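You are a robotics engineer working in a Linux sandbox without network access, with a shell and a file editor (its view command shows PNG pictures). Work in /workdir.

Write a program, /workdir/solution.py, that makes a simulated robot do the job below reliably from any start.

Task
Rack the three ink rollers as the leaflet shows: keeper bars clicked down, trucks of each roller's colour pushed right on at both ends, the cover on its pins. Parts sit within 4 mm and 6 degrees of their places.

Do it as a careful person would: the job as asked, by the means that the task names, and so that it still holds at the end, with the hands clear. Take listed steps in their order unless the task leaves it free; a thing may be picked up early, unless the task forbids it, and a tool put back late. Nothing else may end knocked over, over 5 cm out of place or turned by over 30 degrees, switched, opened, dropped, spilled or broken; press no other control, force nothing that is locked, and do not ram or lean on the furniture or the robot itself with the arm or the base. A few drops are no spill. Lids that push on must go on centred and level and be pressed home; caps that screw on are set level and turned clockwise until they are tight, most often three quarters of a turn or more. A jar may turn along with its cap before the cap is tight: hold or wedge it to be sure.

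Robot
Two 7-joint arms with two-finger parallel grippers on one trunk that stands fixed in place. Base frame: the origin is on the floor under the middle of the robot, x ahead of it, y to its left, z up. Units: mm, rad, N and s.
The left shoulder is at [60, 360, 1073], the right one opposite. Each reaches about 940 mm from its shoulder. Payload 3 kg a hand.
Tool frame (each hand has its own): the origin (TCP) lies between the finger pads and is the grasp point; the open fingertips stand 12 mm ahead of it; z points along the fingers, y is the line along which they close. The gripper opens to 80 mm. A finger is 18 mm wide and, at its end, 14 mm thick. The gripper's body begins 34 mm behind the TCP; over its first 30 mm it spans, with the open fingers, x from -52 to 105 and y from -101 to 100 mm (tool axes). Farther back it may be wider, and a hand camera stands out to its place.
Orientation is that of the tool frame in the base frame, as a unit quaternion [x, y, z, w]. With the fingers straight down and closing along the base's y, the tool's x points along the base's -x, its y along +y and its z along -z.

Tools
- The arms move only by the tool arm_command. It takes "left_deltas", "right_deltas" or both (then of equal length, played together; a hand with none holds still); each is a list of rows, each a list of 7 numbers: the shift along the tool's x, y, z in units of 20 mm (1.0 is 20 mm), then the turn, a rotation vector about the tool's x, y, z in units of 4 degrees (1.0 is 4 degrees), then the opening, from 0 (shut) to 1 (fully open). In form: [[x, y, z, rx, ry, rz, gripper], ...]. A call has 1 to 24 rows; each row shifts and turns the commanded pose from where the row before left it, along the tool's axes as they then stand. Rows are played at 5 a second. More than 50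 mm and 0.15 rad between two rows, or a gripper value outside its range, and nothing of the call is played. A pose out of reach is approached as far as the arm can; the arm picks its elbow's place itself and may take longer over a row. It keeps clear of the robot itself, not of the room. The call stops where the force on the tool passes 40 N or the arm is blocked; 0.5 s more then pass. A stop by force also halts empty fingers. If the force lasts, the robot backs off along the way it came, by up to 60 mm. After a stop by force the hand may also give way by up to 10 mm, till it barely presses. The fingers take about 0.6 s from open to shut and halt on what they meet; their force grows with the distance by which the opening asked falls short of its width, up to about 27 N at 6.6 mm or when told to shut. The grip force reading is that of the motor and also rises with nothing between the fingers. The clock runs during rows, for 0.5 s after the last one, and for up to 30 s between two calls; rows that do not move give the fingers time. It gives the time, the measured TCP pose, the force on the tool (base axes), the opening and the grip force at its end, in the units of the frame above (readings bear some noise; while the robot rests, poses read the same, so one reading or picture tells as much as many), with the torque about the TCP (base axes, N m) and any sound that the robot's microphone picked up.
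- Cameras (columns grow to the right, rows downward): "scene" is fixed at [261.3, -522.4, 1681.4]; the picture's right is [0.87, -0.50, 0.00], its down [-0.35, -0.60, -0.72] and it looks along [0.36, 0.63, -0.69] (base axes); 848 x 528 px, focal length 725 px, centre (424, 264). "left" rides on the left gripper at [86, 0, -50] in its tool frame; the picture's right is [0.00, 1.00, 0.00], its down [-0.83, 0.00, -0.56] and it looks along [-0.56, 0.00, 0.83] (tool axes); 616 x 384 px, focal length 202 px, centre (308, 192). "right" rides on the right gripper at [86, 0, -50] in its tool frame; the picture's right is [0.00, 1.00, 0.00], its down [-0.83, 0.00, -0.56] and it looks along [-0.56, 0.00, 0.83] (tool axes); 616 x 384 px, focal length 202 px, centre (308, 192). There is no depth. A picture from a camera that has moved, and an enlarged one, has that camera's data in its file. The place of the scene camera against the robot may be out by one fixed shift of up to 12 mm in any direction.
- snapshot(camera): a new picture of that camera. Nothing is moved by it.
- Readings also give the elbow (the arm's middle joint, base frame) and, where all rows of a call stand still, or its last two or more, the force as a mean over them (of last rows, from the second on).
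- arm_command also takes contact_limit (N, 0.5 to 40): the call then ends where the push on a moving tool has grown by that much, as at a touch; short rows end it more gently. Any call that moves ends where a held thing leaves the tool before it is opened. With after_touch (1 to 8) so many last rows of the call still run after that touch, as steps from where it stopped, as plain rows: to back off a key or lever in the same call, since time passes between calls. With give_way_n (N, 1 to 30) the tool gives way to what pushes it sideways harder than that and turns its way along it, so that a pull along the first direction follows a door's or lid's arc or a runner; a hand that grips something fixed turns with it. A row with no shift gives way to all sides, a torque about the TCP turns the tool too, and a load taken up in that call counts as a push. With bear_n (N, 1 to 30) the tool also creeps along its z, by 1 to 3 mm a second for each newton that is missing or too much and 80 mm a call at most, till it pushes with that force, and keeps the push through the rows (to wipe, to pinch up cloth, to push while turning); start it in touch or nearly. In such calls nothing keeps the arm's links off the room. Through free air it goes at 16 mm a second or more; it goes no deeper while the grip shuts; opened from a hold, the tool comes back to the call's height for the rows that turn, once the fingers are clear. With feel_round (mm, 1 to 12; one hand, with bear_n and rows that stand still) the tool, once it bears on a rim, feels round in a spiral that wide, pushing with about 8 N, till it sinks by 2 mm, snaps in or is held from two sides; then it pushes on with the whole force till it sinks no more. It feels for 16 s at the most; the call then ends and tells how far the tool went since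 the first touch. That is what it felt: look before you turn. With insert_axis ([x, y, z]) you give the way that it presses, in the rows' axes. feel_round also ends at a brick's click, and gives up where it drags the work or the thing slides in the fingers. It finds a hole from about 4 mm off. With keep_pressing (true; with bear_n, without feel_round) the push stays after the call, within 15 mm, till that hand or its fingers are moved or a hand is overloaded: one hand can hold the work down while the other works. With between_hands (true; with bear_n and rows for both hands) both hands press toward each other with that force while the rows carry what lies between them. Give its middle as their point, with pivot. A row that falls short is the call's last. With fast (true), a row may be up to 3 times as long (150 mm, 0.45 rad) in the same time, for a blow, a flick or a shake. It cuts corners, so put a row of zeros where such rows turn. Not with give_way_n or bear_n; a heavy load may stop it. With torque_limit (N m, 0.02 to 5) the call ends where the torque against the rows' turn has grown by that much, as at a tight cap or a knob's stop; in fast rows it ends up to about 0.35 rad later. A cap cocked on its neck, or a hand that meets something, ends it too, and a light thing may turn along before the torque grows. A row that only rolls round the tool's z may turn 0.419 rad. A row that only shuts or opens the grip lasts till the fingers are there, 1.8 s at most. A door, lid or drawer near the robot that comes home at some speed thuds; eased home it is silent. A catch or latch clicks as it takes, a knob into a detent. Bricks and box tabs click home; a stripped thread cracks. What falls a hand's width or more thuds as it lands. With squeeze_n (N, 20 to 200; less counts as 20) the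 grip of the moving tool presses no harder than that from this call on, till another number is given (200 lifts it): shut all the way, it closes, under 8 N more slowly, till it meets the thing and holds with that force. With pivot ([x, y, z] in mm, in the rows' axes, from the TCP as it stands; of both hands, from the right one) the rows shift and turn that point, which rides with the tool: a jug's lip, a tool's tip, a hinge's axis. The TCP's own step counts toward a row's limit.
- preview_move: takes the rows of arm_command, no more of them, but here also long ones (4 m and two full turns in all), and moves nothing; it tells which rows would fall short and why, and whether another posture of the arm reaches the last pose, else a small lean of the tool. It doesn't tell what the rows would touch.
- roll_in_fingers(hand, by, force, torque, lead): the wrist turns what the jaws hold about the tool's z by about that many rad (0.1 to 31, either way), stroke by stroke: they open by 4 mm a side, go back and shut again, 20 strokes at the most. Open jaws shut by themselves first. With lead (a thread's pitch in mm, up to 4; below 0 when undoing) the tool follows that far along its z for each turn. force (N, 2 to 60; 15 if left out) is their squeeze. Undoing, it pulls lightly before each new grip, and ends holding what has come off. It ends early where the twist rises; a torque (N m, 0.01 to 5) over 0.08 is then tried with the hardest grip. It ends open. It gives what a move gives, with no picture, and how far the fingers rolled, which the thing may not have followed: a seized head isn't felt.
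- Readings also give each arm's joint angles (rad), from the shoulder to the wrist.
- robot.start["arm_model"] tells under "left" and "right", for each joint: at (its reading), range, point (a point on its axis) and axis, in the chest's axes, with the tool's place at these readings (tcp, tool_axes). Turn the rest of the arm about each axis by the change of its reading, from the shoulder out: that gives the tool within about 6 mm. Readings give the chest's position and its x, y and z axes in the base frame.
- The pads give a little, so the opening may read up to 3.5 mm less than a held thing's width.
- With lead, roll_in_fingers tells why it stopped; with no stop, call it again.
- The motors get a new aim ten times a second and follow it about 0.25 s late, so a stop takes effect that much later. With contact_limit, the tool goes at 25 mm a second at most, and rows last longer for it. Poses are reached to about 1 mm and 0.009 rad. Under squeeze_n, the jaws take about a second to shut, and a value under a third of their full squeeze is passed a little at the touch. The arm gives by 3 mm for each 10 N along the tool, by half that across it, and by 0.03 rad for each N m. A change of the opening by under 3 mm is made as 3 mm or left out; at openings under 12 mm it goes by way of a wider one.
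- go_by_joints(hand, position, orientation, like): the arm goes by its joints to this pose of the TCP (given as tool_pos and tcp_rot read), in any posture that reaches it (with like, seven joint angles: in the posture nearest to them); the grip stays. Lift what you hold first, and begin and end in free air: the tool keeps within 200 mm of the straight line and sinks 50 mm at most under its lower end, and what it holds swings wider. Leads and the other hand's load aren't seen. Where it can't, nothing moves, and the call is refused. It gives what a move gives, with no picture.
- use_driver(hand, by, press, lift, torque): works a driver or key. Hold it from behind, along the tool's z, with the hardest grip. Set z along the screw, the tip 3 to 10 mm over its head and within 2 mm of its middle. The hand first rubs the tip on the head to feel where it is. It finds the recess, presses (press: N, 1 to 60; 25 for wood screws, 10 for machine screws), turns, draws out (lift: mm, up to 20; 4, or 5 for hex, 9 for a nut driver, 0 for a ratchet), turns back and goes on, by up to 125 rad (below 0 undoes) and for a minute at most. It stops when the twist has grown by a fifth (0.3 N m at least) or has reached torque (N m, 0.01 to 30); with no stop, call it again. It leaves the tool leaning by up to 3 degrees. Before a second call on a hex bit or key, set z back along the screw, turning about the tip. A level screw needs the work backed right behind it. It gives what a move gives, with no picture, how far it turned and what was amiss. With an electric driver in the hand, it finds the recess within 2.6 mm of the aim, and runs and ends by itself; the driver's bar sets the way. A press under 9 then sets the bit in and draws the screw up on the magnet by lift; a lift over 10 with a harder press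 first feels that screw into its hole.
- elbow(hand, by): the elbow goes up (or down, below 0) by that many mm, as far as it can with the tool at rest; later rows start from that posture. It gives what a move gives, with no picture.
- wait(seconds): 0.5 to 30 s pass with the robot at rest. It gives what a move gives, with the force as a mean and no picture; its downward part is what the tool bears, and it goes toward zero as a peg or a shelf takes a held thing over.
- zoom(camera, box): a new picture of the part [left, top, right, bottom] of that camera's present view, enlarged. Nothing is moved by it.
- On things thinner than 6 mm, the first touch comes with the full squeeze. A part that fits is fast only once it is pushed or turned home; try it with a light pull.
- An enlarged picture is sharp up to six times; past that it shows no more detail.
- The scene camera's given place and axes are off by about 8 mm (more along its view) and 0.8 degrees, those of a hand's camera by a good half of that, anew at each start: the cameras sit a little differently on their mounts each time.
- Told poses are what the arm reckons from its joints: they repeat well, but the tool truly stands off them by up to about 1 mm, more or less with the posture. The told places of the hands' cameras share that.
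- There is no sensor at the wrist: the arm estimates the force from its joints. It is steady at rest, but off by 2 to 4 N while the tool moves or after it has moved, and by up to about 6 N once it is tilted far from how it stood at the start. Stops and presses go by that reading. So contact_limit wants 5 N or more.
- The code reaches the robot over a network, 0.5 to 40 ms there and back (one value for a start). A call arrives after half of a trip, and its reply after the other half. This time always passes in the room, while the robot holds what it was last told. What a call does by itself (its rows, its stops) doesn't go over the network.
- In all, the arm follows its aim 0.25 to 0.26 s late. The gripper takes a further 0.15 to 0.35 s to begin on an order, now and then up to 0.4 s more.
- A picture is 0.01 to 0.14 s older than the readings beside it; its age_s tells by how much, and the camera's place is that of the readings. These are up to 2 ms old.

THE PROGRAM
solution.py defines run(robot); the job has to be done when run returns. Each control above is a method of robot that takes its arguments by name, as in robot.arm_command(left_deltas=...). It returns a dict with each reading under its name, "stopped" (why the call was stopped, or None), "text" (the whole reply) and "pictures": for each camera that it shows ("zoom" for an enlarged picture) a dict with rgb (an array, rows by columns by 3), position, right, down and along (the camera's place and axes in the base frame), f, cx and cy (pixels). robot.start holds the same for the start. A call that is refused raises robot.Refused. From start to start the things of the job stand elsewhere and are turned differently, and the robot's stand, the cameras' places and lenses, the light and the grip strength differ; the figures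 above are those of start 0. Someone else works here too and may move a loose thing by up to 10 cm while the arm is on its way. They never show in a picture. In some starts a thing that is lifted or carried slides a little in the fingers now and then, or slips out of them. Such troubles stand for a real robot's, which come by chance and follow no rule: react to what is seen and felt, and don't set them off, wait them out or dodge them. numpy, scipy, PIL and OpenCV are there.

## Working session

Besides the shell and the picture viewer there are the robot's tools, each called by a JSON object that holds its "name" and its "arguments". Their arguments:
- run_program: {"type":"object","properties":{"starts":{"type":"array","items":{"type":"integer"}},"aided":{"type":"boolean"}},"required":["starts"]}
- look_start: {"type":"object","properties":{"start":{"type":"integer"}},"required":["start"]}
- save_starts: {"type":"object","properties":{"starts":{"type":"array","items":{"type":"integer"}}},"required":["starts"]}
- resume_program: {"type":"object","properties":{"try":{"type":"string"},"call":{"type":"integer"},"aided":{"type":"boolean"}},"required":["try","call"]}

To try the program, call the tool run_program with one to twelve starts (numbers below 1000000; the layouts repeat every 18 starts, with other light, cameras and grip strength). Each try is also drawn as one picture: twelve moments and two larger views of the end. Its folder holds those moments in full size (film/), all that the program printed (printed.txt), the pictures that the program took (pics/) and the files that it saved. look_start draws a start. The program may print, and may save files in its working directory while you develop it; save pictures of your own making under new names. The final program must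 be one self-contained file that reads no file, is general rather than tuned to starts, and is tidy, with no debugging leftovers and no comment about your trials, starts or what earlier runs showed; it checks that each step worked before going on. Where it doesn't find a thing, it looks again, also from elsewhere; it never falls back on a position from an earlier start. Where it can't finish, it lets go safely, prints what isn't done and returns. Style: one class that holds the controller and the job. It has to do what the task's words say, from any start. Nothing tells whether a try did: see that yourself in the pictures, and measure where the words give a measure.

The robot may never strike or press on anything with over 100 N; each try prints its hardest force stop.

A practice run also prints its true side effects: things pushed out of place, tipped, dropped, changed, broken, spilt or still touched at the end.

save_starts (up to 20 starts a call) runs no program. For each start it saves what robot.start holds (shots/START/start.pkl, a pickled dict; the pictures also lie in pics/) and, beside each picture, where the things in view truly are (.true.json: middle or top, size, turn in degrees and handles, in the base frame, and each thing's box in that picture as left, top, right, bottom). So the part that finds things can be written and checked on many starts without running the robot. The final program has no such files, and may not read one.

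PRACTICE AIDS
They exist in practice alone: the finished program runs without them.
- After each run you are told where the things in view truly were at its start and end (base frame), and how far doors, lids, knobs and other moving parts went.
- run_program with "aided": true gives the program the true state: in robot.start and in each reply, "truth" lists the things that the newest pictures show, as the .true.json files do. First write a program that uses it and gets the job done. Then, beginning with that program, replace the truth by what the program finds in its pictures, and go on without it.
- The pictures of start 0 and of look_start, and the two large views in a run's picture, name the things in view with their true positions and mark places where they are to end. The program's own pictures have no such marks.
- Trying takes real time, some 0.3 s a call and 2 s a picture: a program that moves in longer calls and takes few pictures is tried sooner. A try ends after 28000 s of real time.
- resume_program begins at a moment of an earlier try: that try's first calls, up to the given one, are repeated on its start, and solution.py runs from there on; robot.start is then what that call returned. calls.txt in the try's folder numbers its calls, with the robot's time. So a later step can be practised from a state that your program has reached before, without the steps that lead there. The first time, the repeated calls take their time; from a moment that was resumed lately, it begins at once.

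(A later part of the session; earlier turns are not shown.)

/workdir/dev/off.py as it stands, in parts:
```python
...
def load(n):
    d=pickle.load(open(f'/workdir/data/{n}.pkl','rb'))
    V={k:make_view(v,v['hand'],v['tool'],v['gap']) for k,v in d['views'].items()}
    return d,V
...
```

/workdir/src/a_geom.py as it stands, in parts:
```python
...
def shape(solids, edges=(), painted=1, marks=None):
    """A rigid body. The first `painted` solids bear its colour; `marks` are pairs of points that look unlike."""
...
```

```bash
cd /workdir; cat dev/off.py dev/t1.py dev/t4.py; cat solution.py; ls runs; ls runs/* | head -60
```

```text
import pickle,sys,time,glob
exec(''.join(open(f).read() for f in sorted(glob.glob('/workdir/src/*.py'))))
np.set_printoptions(precision=2,suppress=True,linewidth=200)
def load(n):
    d=pickle.load(open(f'/workdir/data/{n}.pkl','rb'))
    V={k:make_view(v,v['hand'],v['tool'],v['gap']) for k,v in d['views'].items()}
    return d,V
def thing(kind,pose,colour=None): return Record(kind=kind,body=SHAPES[kind],pose=pose,colour=colour,state='loose')
def six(T): return np.r_[T[:3,3],rotation_of(T)]
def draw(job,pairs,cols=3,s=1.0):
    ims={}
    for v,t in pairs:
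        im=ims.setdefault(id(v),cv2.resize(v.rgb.astype('u1'),None,fx=s,fy=s))
        for u in job.trace(v,t,t.pose).spots: cv2.circle(im,(int((u[0]+.5)*s),int((u[1]+.5)*s)),1,(0,255,0),-1)
    ims=list(ims.values())
    while len(ims)%cols:ims.append(ims[0]*0)
    cv2.imwrite('/workdir/tmp/a.png',np.vstack([np.hstack(ims[i:i+cols]) for i in range(0,len(ims),cols)])[...,::-1])
CAL=pickle.load(open('/workdir/data/cal.pkl','rb'))
def setup(n):
    d,V=load(n); job=RollerJob.__new__(RollerJob); job.mount=dict(CAL[n]); job.things=[]; return d,V,job
import os;DEBUG=os.environ.get('D')
exec(open('dev/off.py').read())
cal={}
for n in range(18,36):
    d,V=load(n); job=RollerJob.__new__(RollerJob); job.mount={h:MOUNT for h in('left','right')}; rack=thing('rack',shift(*d['rack'])@shift(3,-3,2)@turn(z=1.5)); job.things=[rack]
    out=[n];t0=time.time()
    for H,k in(('L',3),('R',2)):
        F=[(V[f'{H}f{i}'],V[f'{H}f{i}'].fingers) for i in(0,1)]; S=[(V[f'{H}{i}'],rack) for i in range(k)]; h=F[0][0].hand
        s0=job.fit_fingers([v for v,_ in F])
        rack.pose,s1=job.fit(S[:1],rack.pose,np.array([5,5,4,.3,.3,2]))
        for i in range(2):rack.pose,s2=job.fit(S+F,rack.pose,np.array([3,3,3,.1,.1,.5]),play=np.array([1.5,1.5,1.5,.7,.7,.7]),rounds=())
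        out+=[f'{s0:.2f} {s1:.2f} {s2:.2f}',(six(rack.pose)-np.r_[d['rack'],0,0,0])[[0,1,2,5]]]
    print(*out,round(time.time()-t0,1)); cal[n]=job.mount
    if n==int(sys.argv[1]): draw(job,[(V[k],V[k].fingers if 'f' in k else rack) for k in 'L0 L1 L2 Lf0 Lf1 R0 R1 Rf0 Rf1'.split()])
pickle.dump(cal,open('data/cal.pkl','wb'))
exec(open('dev/off.py').read())
def grey(job,v):
    P=carry(job.board.pose,np.array(list(product(range(-140,141,10),range(-370,371,10),[0])))); P=P[~job.hidden(v,P,job.board)]
    return np.median(sample(v.rgb,pixels(v,carry(inv(job.camera(v)),P))[None])[0],0)
def world(n):
    d,V,job=setup(n); r=d['rack']
    job.rack=make_thing('rack','pale',shift(*r),'fixed'); job.board=make_thing('board','grey',shift(*r)@shift(45),'fixed')
    lt=[t for t in d['last'] if 'leaf' in t['name']][0]
    job.leaflet=make_thing('leaflet','pale',shift(*lt['centre'][:2],746)@turn(z=lt['yaw']+90)@shift(-97.5)@turn(y=-60),'fixed')
    job.things=[job.rack,job.board,job.leaflet]; job.grey={'left':grey(job,V['s0']),'right':grey(job,V['s2'])}
    return d,V,job
if __name__=='__main__':
  for n in map(int,sys.argv[1:] or range(18,36)):
    d,V,job=world(n); t0=time.time(); pairs=[]; seen=set(); out=[]
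    for k in('s0','s1','s2'):
        F=job.find(V[k],PARTS)
        for t in F:
            c=carry(t.pose,[0,0,{'cover':14,'bar':10}.get(t.kind,0)]); pairs.append((V[k],t))
            cand=[(norm(c-x['centre']),i) for i,x in enumerate(d['truth']) if x['name'].endswith(t.kind) and (t.kind in('bar','cover') or t.colour in x['name'])]
            e,i=min(cand); x=d['truth'][i]
            if e<8: seen.add(i)
            if e>4.5 or t.merit<1.2 or (t.kind=='bar' and (t.pose[2,2]>.5)!=(x['centre'][2]>761)) or (t.kind=='truck' and abs(t.pose[2,1])>.2): out.append(f'{k}:{t.colour} {t.kind} e{e:.1f} m{t.merit:.2f} {c-d["rack"]}')
    miss=[x['name'] for i,x in enumerate(d['truth']) if i not in seen and 'rack' not in x['name'] and 'board' not in x['name'] and 'leaf' not in x['name'] and 'cover' not in x['name']]
    print(n,round(time.time()-t0,1),'MISS' if miss else '',*miss,'|',*out)
    draw(job,pairs)
import numpy as np, cv2, pickle
from scipy.spatial.transform import Rotation
from PIL import Image
def shift(x=0.0, y=0.0, z=0.0):
    pose = np.eye(4); pose[:3, 3] = x, y, z; return pose
def turn(x=0.0, y=0.0, z=0.0):
    pose = np.eye(4); pose[:3, :3] = Rotation.from_rotvec(np.radians([x, y, z])).as_matrix(); return pose
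inv=np.linalg.inv
DOWN=turn(y=180)
MOUNT=shift(86.2,0,-50.4)@turn(z=90)@turn(x=-34.2)
def carry(T,P): return np.asarray(P,float)@T[:3,:3].T+T[:3,3]
def box(c,h): return [np.array(c)+np.array(h)*[a,b,d] for a in(-1,1) for b in(-1,1) for d in(-1,1)]
class C:
    def __init__(s,robot):
        s.robot=robot;s.r=robot.start;s.aim={h:s.tool(h) for h in('left','right')};s.g={h:1. for h in s.aim};s.views={}
    def tool(s,h):
        T=shift(*s.r[h+'_tool_pos']);T[:3,:3]=Rotation.from_quat(s.r[h+'_tcp_rot']).as_matrix();return T
    def go(s,h,p,yaw,pitch=0,g=None):
        if g is not None:s.g[h]=g/80
        A=s.aim[h];B=shift(*p)@turn(z=yaw)@DOWN@turn(y=pitch);rv=Rotation.from_matrix(A[:3,:3].T@B[:3,:3]).as_rotvec(degrees=True)
        n=int(np.ceil(max(np.linalg.norm(B[:3,3]-A[:3,3])/45,np.linalg.norm(rv)/8,1)));rows=[];P=A
        for i in range(1,n+1):
            N=A@turn(*rv*i/n);N[:3,3]=A[:3,3]+(B[:3,3]-A[:3,3])*i/n;D=inv(P)@N;P=N
            rows.append([*D[:3,3]/20,*Rotation.from_matrix(D[:3,:3]).as_rotvec(degrees=True)/4,s.g[h]])
        rows+=[[0]*6+[s.g[h]]]*2
        for i in range(0,len(rows),24):s.r=s.robot.arm_command(**{h+'_deltas':rows[i:i+24]})
        s.aim[h]=B;e=s.tool(h)[:3,3]-p
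        if s.r['stopped'] or abs(e).max()>2.5:print(h,p,yaw,e,s.r['stopped'])
    def shot(s,h,pts,name):
        if pts is None: bx=[0,0,616,384]
        else:
            Q=carry(inv(s.tool(h)@MOUNT),pts);z=np.maximum(Q[:,2],5);u=308+202.4*Q[:,0]/z;v=192+202.4*Q[:,1]/z
            bx=[max(0,u.min()),max(0,v.min()),min(616,u.max()),min(384,v.max())]
        p=dict(s.robot.zoom(camera=h,box=[int(round(x)) for x in bx])['pictures']['zoom'])
        s.views[name]=dict(rgb=p['rgb'],f=p['f'],cx=p['cx'],cy=p['cy'],tool=s.tool(h),gap=s.r[h+'_finger_gap'],hand=h)
    def fingers(s,h,name):
        g=s.r[h+'_finger_gap']/2;s.shot(h,carry(s.tool(h),box([0,0,2],[12,g+18,12])),name)
def run(robot):
    c=C(robot);L,R='left','right';truth=robot.start['truth']
    print(type(truth))
    things=truth['things'] if isinstance(truth,dict) and 'things' in truth else truth
    r=[t for t in things if 'rack' in t['name']][0]['centre'];r=np.array([r[0],r[1],752.])
    rk=box(r+[0,0,38],[100,100,40])
    c.go(R,[400,-450,1020],0)
    c.go(L,[600,200,1080],0,-25);c.shot(L,None,'wide')
    c.go(L,r+[0,0,170],0);c.shot(L,rk,'L0');c.fingers(L,'Lf0')
    c.go(L,r+[0,40,140],-90,g=30);c.shot(L,rk,'L1');c.fingers(L,'Lf1')
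    c.go(L,r+[0,0,170],-170,g=80);c.shot(L,rk,'L2')
    c.go(L,r+[60,0,260],-90)
    c.go(L,r+[0,0,340],0,-35);c.shot(L,[r+[x,y,z] for x,z in((210,-20),(380,270)) for y in(-230,250)],'leaf')
    c.go(L,r+[110,0,240],0);c.shot(L,box(r+[100,0,10],[120,190,20]),'s0')
    c.go(L,r+[70,270,240],0);c.shot(L,box(r+[45,270,10],[150,170,20]),'s1')
    c.go(L,[400,450,1020],0)
    c.go(R,r+[-70,-80,170],0);c.shot(R,rk,'R0');c.fingers(R,'Rf0')
    c.go(R,r+[-20,-100,140],90,g=30);c.shot(R,rk,'R1');c.fingers(R,'Rf1')
    c.go(R,r+[60,-250,240],0,g=80);c.shot(R,box(r+[60,-240,10],[160,170,20]),'s2')
    pickle.dump(dict(views=c.views,truth=things,rack=r,last=c.r.get('truth'),model=robot.start['arm_model']),open('data.pkl','wb'))
002_start8
003_start8
004_start8
005_start8
006_start8
007_start8
008_start8
009_start8
010_start8
011_start8
012_start18
012_start21
013_start18
013_start19
013_start20
013_start21
013_start22
013_start23
013_start24
013_start25
013_start26
014_start27
014_start28
014_start29
014_start30
014_start31
014_start32
014_start33
014_start34
014_start35
runs/002_start8:
calls.txt
film
film.png
pics
printed.txt
solution.py

runs/003_start8:
bars.png
barsE.png
barsM.png
calls.txt
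cover.png
film
film.png
leaf.png
leafB0.png
leafB1.png
leafB2.png
leafB3.png
leafT0.png
leafT1.png
leafT2.png
leafT3.png
pics
printed.txt
rack.png
rackL.png
rackR.png
rackRp.png
rackRs.png
rollers.png
rollersE.png
solution.py
trucks.png
trucks2.png

runs/004_start8:
calls.txt
film
film.png
fing_0_0.pkl
fing_0_0.png
fing_0_2.pkl
fing_0_2.png
fing_20_0.pkl
fing_20_0.png
fing_20_2.pkl
fing_20_2.png
fing_48_0.pkl
fing_48_0.png
fing_48_2.pkl
fing_48_2.png
fing_80_0.pkl
fing_80_0.png
fing_80_2.pkl
fing_80_2.png
pics
printed.txt
```

View /workdir/start0/pics/000_scene.png

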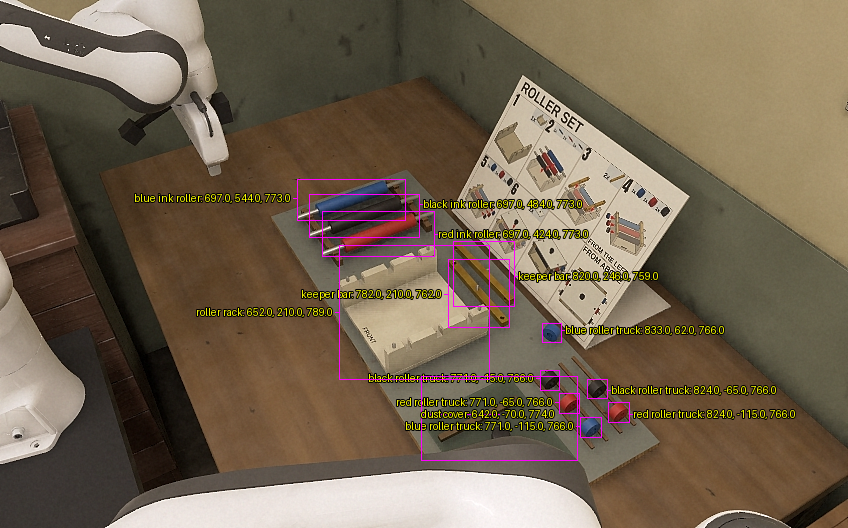

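```bash
cd /workdir; cat > dev/lay.py <<'E'
import pickle,numpy as np
for n in range(18,36):
    d=pickle.load(open(f'data/{n}.pkl','rb')); r=d['rack']
    if n==18: print(d['truth'][0], d['model']['left'])
    s=[]
    for t in d['truth']:
        nm=t['name']
        if 'truck' in nm or 'bar' in nm:
            c=np.array(t['centre'])-r
            s.append(f"{'B' if 'bar' in nm else nm[:3]}({c[0]:.0f},{c[1]:.0f},{c[2]:.0f};{t['yaw']:.0f})")
    print(n,r[:2],*s)
E
python3 dev/lay.py
```

```text
{'name': 'black ink roller', 'centre': [697.0, 484.0, 773.0], 'size': [236.0, 28.0, 28.0], 'yaw': 0.0, 'tilt': 11, 'foot_top_z': [756.0, 789.0]} {'at': [-0.11729, -0.58486, 0.01414, 2.74872, 0.00942, 0.97721, -0.11048], 'range': [[-2.86234, 2.86234], [-1.72788, 1.72788], [-2.86234, 2.86234], [0.10472, 3.03687], [-2.86234, 2.86234], [-0.57596, 3.12414], [-3.64774, 2.07694]], 'point': [[60.0, 360.0, 0.0], [60.0, 360.0, 0.0], [-113.3, 339.6, 263.5], [-44.8, 346.5, 309.0], [317.6, 386.0, 162.8], [317.6, 386.0, 162.8], [405.1, 395.7, 55.9]], 'axis': [[0.0, 0.0, -1.0], [-0.1171, 0.9931, 0.0], [0.5483, 0.0646, -0.8338], [-0.1053, 0.9944, 0.0078], [-0.8242, -0.0917, 0.5589], [-0.1106, 0.9939, 0.0], [-0.0006, 0.0, 1.0]], 'slides': [False, False, False, False, False, False, False], 'tcp': [405.1, 395.7, -44.1], 'tool_axes': [[-1.0, -0.0003, -0.0006], [-0.0003, 1.0, 0.0], [0.0006, 0.0, -1.0]]}
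18 [652. 210.] bla(119,-225,14;-90) bla(172,-275,14;-90) red(119,-275,14;-90) red(172,-325,14;-90) blu(119,-325,14;-90) blu(181,-148,14;25) B(130,0,10;0) B(169,36,7;71)
19 [602. 210.] bla(124,-177,14;26) bla(172,-275,14;-90) red(119,-275,14;-90) red(172,-325,14;-90) blu(119,-325,14;-90) blu(173,-180,14;31) B(130,0,10;0) B(175,0,10;0)
20 [652. 210.] bla(119,-225,14;-90) bla(172,-275,14;-90) red(119,-275,14;-90) red(172,-325,14;-90) blu(119,-325,14;-90) blu(147,-123,14;175) B(130,0,10;0) B(175,0,10;0)
21 [602. 160.] bla(83,-106,14;-167) bla(174,-275,14;-90) red(119,-275,14;-90) red(174,-325,14;-90) blu(121,-325,14;-90) blu(171,-143,14;88) B(136,34,7;177) B(175,0,10;0)
22 [602. 210.] bla(90,-149,14;58) bla(172,-275,14;-90) red(119,-275,14;-90) red(172,-325,14;-90) blu(119,-325,14;-90) blu(159,-124,14;162) B(130,0,10;0) B(188,56,7;71)
23 [602. 160.] bla(99,-123,14;163) bla(172,-275,14;-90) red(119,-275,14;-90) red(172,-325,14;-90) blu(119,-325,14;-90) blu(164,-169,14;-64) B(130,0,10;0) B(175,0,10;0)
24 [602. 160.] bla(151,-163,14;174) bla(173,-288,15;-149) red(120,-261,14;20) red(174,-325,14;-90) blu(121,-325,14;-90) blu(185,-172,14;30) B(130,0,10;0) B(175,0,10;0)
25 [652. 210.] bla(147,-206,15;124) bla(173,-275,14;-90) red(95,-272,14;-171) red(173,-325,14;-90) blu(120,-325,14;-90) blu(182,-144,14;97) B(130,0,10;0) B(178,82,7;89)
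26 [602. 160.] bla(103,-154,14;114) bla(172,-275,14;-90) red(119,-275,14;-90) red(172,-325,14;-90) blu(119,-325,14;-90) blu(156,-140,14;73) B(130,0,10;0) B(175,0,10;0)
27 [602. 160.] bla(131,-150,14;-16) bla(172,-275,14;-90) red(119,-275,14;-90) red(172,-325,14;-90) blu(119,-325,14;-90) blu(171,-191,14;-27) B(130,0,10;0) B(175,0,10;0)
28 [602. 160.] bla(145,-125,14;24) bla(174,-275,14;-90) red(121,-275,14;-90) red(172,-313,14;-91) blu(121,-325,14;-90) blu(174,-225,14;-90) B(130,0,10;0) B(175,0,10;0)
29 [602. 160.] bla(127,-148,14;149) bla(172,-275,14;-90) red(120,-261,14;23) red(174,-325,14;-90) blu(119,-325,14;-90) blu(167,-153,14;10) B(127,69,7;71) B(175,0,10;0)
30 [602. 160.] bla(119,-225,14;-90) bla(172,-275,14;-90) red(119,-275,14;-90) red(172,-325,14;-90) blu(119,-325,14;-90) blu(157,-170,14;60) B(130,0,10;0) B(175,0,10;0)
31 [602. 160.] bla(145,-193,14;91) bla(173,-234,15;-31) red(121,-275,14;-90) red(174,-325,14;-90) blu(121,-325,14;-90) blu(190,-174,14;-170) B(130,0,10;0) B(162,34,7;171)
32 [602. 160.] bla(122,-194,14;124) bla(172,-275,14;-90) red(119,-275,14;-90) red(172,-325,14;-90) blu(119,-325,14;-90) blu(149,-119,14;-171) B(130,0,10;0) B(175,0,10;0)
33 [602. 160.] bla(130,-152,14;104) bla(172,-275,14;-90) red(119,-275,14;-90) red(172,-325,14;-90) blu(119,-325,14;-90) blu(175,-146,14;16) B(130,0,10;0) B(175,0,10;0)
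34 [652. 210.] bla(92,-154,14;67) bla(172,-275,14;-90) red(119,-275,14;-90) red(172,-325,14;-90) blu(119,-325,14;-90) blu(145,-189,14;-179) B(133,13,7;4) B(175,0,10;0)
35 [602. 160.] bla(130,-187,14;120) bla(174,-275,14;-90) red(121,-275,14;-90) red(174,-325,14;-90) blu(121,-325,14;-90) blu(149,-132,14;147) B(117,21,7;74) B(169,68,7;79)
```

```bash
cd /workdir; cat dev/base2.py; cat runs/011_start8/solution.py | tail -60; cat runs/011_start8/printed.txt | head -60
```

```text
import numpy as np, cv2, pickle
from scipy.spatial.transform import Rotation as Rot
from PIL import Image
def down(yaw=0.0, pitch=0.0, roll=0.0):
    R0=np.array([[-1,0,0],[0,1,0],[0,0,-1.]])
    return Rot.from_euler('z',yaw,degrees=True).as_matrix()@Rot.from_euler('y',-pitch,degrees=True).as_matrix()@Rot.from_euler('x',roll,degrees=True).as_matrix()@R0
def box(c,h):
    return [np.array(c)+np.array(h)*[a,b,d] for a in(-1,1) for b in(-1,1) for d in(-1,1)]
class B:
    def __init__(s,robot):
        s.robot=robot; s.r=robot.start; s.g={h:(1.0 if s.r[h+'_finger_force']<5 else 0.) for h in('left','right')}; s.cmd={h:s.pose(h) for h in s.g}
    def pose(s,h):
        return np.array(s.r[h+'_tool_pos'],float),Rot.from_quat(s.r[h+'_tcp_rot']).as_matrix()
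    def call(s,h,rows,**kw):
        s.r=s.robot.arm_command(**{h+'_deltas':rows},**kw)
        extra={k:v for k,v in s.r.items() if not k.startswith(('left','right','chest','time','text','pictures')) and v}
        if extra: print('   !',s.r['time_s'],extra)
    def move(s,h,p,R=None,g=None,step=45,hold=0,tag=None,**kw):
        if g is not None: s.g[h]=g
        p0,R0=s.cmd[h]
        if R is None: R=R0
        p=np.array(p,float); rv=Rot.from_matrix(R0.T@R).as_rotvec()
        n=max(1,int(np.ceil(max(np.linalg.norm(p-p0)/step,np.linalg.norm(rv)/0.14))))
        rows=[];Rc=R0
        for i in range(n):
            rows.append(list(Rc.T@((p-p0)/n)/20)+list(np.degrees(rv/n)/4)+[s.g[h]]); Rc=Rc@Rot.from_rotvec(rv/n).as_matrix()
        rows+=[[0]*6+[s.g[h]]]*hold
        s.cmd[h]=(p,R)
        for i in range(0,len(rows),24):
            s.call(h,rows[i:i+24],**kw)
            if s.r['stopped']: s.cmd[h]=s.pose(h);break
        if tag: print(tag,'at',s.pose(h)[0],'err',np.round(s.pose(h)[0]-p,1),'F',s.r[h+'_force'],'M',s.r[h+'_moment'],'gap',s.r[h+'_finger_gap'])
    def fine(s,h,p,R=None,tol=.5):
        s.move(h,p,R,hold=1)
        for i in range(5):
            e=np.array(p)-s.pose(h)[0]
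            if abs(e).max()<tol:break
            s.move(h,s.cmd[h][0]+e*.7,hold=1)
        print('fine',i,np.round(np.array(p)-s.pose(h)[0],1))
        s.cmd[h]=(s.pose(h)[0],s.cmd[h][1])
    def grip(s,h,g,n=2,**kw):
        s.g[h]=g; s.call(h,[[0,0,0,0,0,0,g]]*n,**kw)
        print('grip',g,s.r[h+'_finger_gap'],s.r[h+'_finger_force'],s.r[h+'_force'])
    def shot(s,h,pts,name):
        t,R=s.pose(h);a=R@[-0.5634,0,0.8262]; d=R@[-0.8262,0,-0.5634];r=R[:,1];c=t+R@[86.2,0,-50.4]
        D=np.array(pts,float)-c; z=np.maximum(D@a,5)
        u=308+202*(D@r)/z; v=192+202*(D@d)/z
        bx=[max(0,u.min()),max(0,v.min()),min(616,u.max()),min(384,v.max())]
        p=dict(s.robot.zoom(camera=h,box=[int(round(x)) for x in bx])['pictures']['zoom'])
        p['tool']=s.pose(h); p['gap']=s.r[h+'_finger_gap']; p['hand']=h
        pickle.dump(p,open(name+'.pkl','wb')); Image.fromarray(p['rgb']).save(name+'.png')
    def inhand(s,h,name,half=(40,40,25)):
        t,R=s.pose(h); s.shot(h,[t+R@q for q in box([0,0,5],half)],name)
    def scene(s,P,half,name):
        if not hasattr(s,'sc'): s.sc=s.robot.snapshot(camera='scene')['pictures']['scene']
        p=s.sc;d=np.array(P)-p['position']; z=d@p['along'];u=p['cx']+p['f']*(d@p['right'])/z; v=p['cy']+p['f']*(d@p['down'])/z;w=p['f']*half/z
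        Image.fromarray(s.robot.zoom(camera='scene',box=[int(max(0,u-w)),int(max(0,v-w*.62)),int(min(848,u+w)),int(min(528,v+w*.62))])['pictures']['zoom']['rgb']).save(name+'.png')
    R0=np.array([[-1,0,0],[0,1,0],[0,0,-1.]])
    return Rot.from_euler('z',yaw,degrees=True).as_matrix()@Rot.from_euler('y',-pitch,degrees=True).as_matrix()@Rot.from_euler('x',roll,degrees=True).as_matrix()@R0
def box(c,h):
    return [np.array(c)+np.array(h)*[a,b,d] for a in(-1,1) for b in(-1,1) for d in(-1,1)]
class B:
    def __init__(s,robot):
        s.robot=robot; s.r=robot.start; s.g={h:(1.0 if s.r[h+'_finger_force']<5 else 0.) for h in('left','right')}; s.cmd={h:s.pose(h) for h in s.g}
    def pose(s,h):
        return np.array(s.r[h+'_tool_pos'],float),Rot.from_quat(s.r[h+'_tcp_rot']).as_matrix()
    def call(s,h,rows,**kw):
        s.r=s.robot.arm_command(**{h+'_deltas':rows},**kw)
        extra={k:v for k,v in s.r.items() if not k.startswith(('left','right','chest','time','text','pictures')) and v}
        if extra: print('   !',s.r['time_s'],extra)
    def move(s,h,p,R=None,g=None,step=45,hold=0,tag=None,**kw):
        if g is not None: s.g[h]=g
        p0,R0=s.cmd[h]
        if R is None: R=R0
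        p=np.array(p,float); rv=Rot.from_matrix(R0.T@R).as_rotvec()
        n=max(1,int(np.ceil(max(np.linalg.norm(p-p0)/step,np.linalg.norm(rv)/0.14))))
        rows=[];Rc=R0
        for i in range(n):
            rows.append(list(Rc.T@((p-p0)/n)/20)+list(np.degrees(rv/n)/4)+[s.g[h]]); Rc=Rc@Rot.from_rotvec(rv/n).as_matrix()
        rows+=[[0]*6+[s.g[h]]]*hold
        s.cmd[h]=(p,R)
        for i in range(0,len(rows),24):
            s.call(h,rows[i:i+24],**kw)
            if s.r['stopped']: s.cmd[h]=s.pose(h);break
        if tag: print(tag,'at',s.pose(h)[0],'err',np.round(s.pose(h)[0]-p,1),'F',s.r[h+'_force'],'M',s.r[h+'_moment'],'gap',s.r[h+'_finger_gap'])
    def fine(s,h,p,R=None,tol=.5):
        s.move(h,p,R,hold=1)
        for i in range(5):
            e=np.array(p)-s.pose(h)[0]
            if abs(e).max()<tol:break
            s.move(h,s.cmd[h][0]+e*.7,hold=1)
        print('fine',i,np.round(np.array(p)-s.pose(h)[0],1))
        s.cmd[h]=(s.pose(h)[0],s.cmd[h][1])
    def grip(s,h,g,n=2,**kw):
        s.g[h]=g; s.call(h,[[0,0,0,0,0,0,g]]*n,**kw)
        print('grip',g,s.r[h+'_finger_gap'],s.r[h+'_finger_force'],s.r[h+'_force'])
    def shot(s,h,pts,name):
        t,R=s.pose(h);a=R@[-0.5634,0,0.8262]; d=R@[-0.8262,0,-0.5634];r=R[:,1];c=t+R@[86.2,0,-50.4]
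        D=np.array(pts,float)-c; z=np.maximum(D@a,5)
        u=308+202*(D@r)/z; v=192+202*(D@d)/z
        bx=[max(0,u.min()),max(0,v.min()),min(616,u.max()),min(384,v.max())]
        p=dict(s.robot.zoom(camera=h,box=[int(round(x)) for x in bx])['pictures']['zoom'])
        p['tool']=s.pose(h); p['gap']=s.r[h+'_finger_gap']; p['hand']=h
        pickle.dump(p,open(name+'.pkl','wb')); Image.fromarray(p['rgb']).save(name+'.png')
    def inhand(s,h,name,half=(40,40,25)):
        t,R=s.pose(h); s.shot(h,[t+R@q for q in box([0,0,5],half)],name)
    def scene(s,P,half,name):
        if not hasattr(s,'sc'): s.sc=s.robot.snapshot(camera='scene')['pictures']['scene']
        p=s.sc;d=np.array(P)-p['position']; z=d@p['along'];u=p['cx']+p['f']*(d@p['right'])/z; v=p['cy']+p['f']*(d@p['down'])/z;w=p['f']*half/z
        Image.fromarray(s.robot.zoom(camera='scene',box=[int(max(0,u-w)),int(max(0,v-w*.62)),int(min(848,u+w)),int(min(528,v+w*.62))])['pictures']['zoom']['rgb']).save(name+'.png')
def run(robot):
    b=B(robot);L='left';Rr='right'
    b.move(Rr,[480,-150,1100],down(90,50))
    for k,yaw in enumerate((0,90)):
        b.move(L,[480,300,950],down(yaw),g=.4,hold=2)
        b.shot(Rr,box([480,300,1070],[130,30,150]),f'hand{k}')
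        pickle.dump(b.pose(L),open(f'L{k}.pkl','wb'))
```

```bash
cd /workdir; cat > dev/sh.py <<'E'
import pickle,sys,cv2,numpy as np
ims=[]
for a in sys.argv[1:]:
    n,k=a.split(':'); ims.append(pickle.load(open(f'data/{n}.pkl','rb'))['views'][k]['rgb'])
H=max(i.shape[0] for i in ims);W=max(i.shape[1] for i in ims)
ims=[np.pad(i,((0,H-i.shape[0]),(0,W-i.shape[1]),(0,0))) for i in ims]
while len(ims)%3: ims.append(ims[0]*0)
cv2.imwrite('tmp/a.png',np.vstack([np.hstack(ims[i:i+3]) for i in range(0,len(ims),3)])[...,::-1])
E
python3 dev/sh.py 35:wide 35:s0 35:s2 35:leaf 35:s1 35:Lf1
```

```text
(no output)
```

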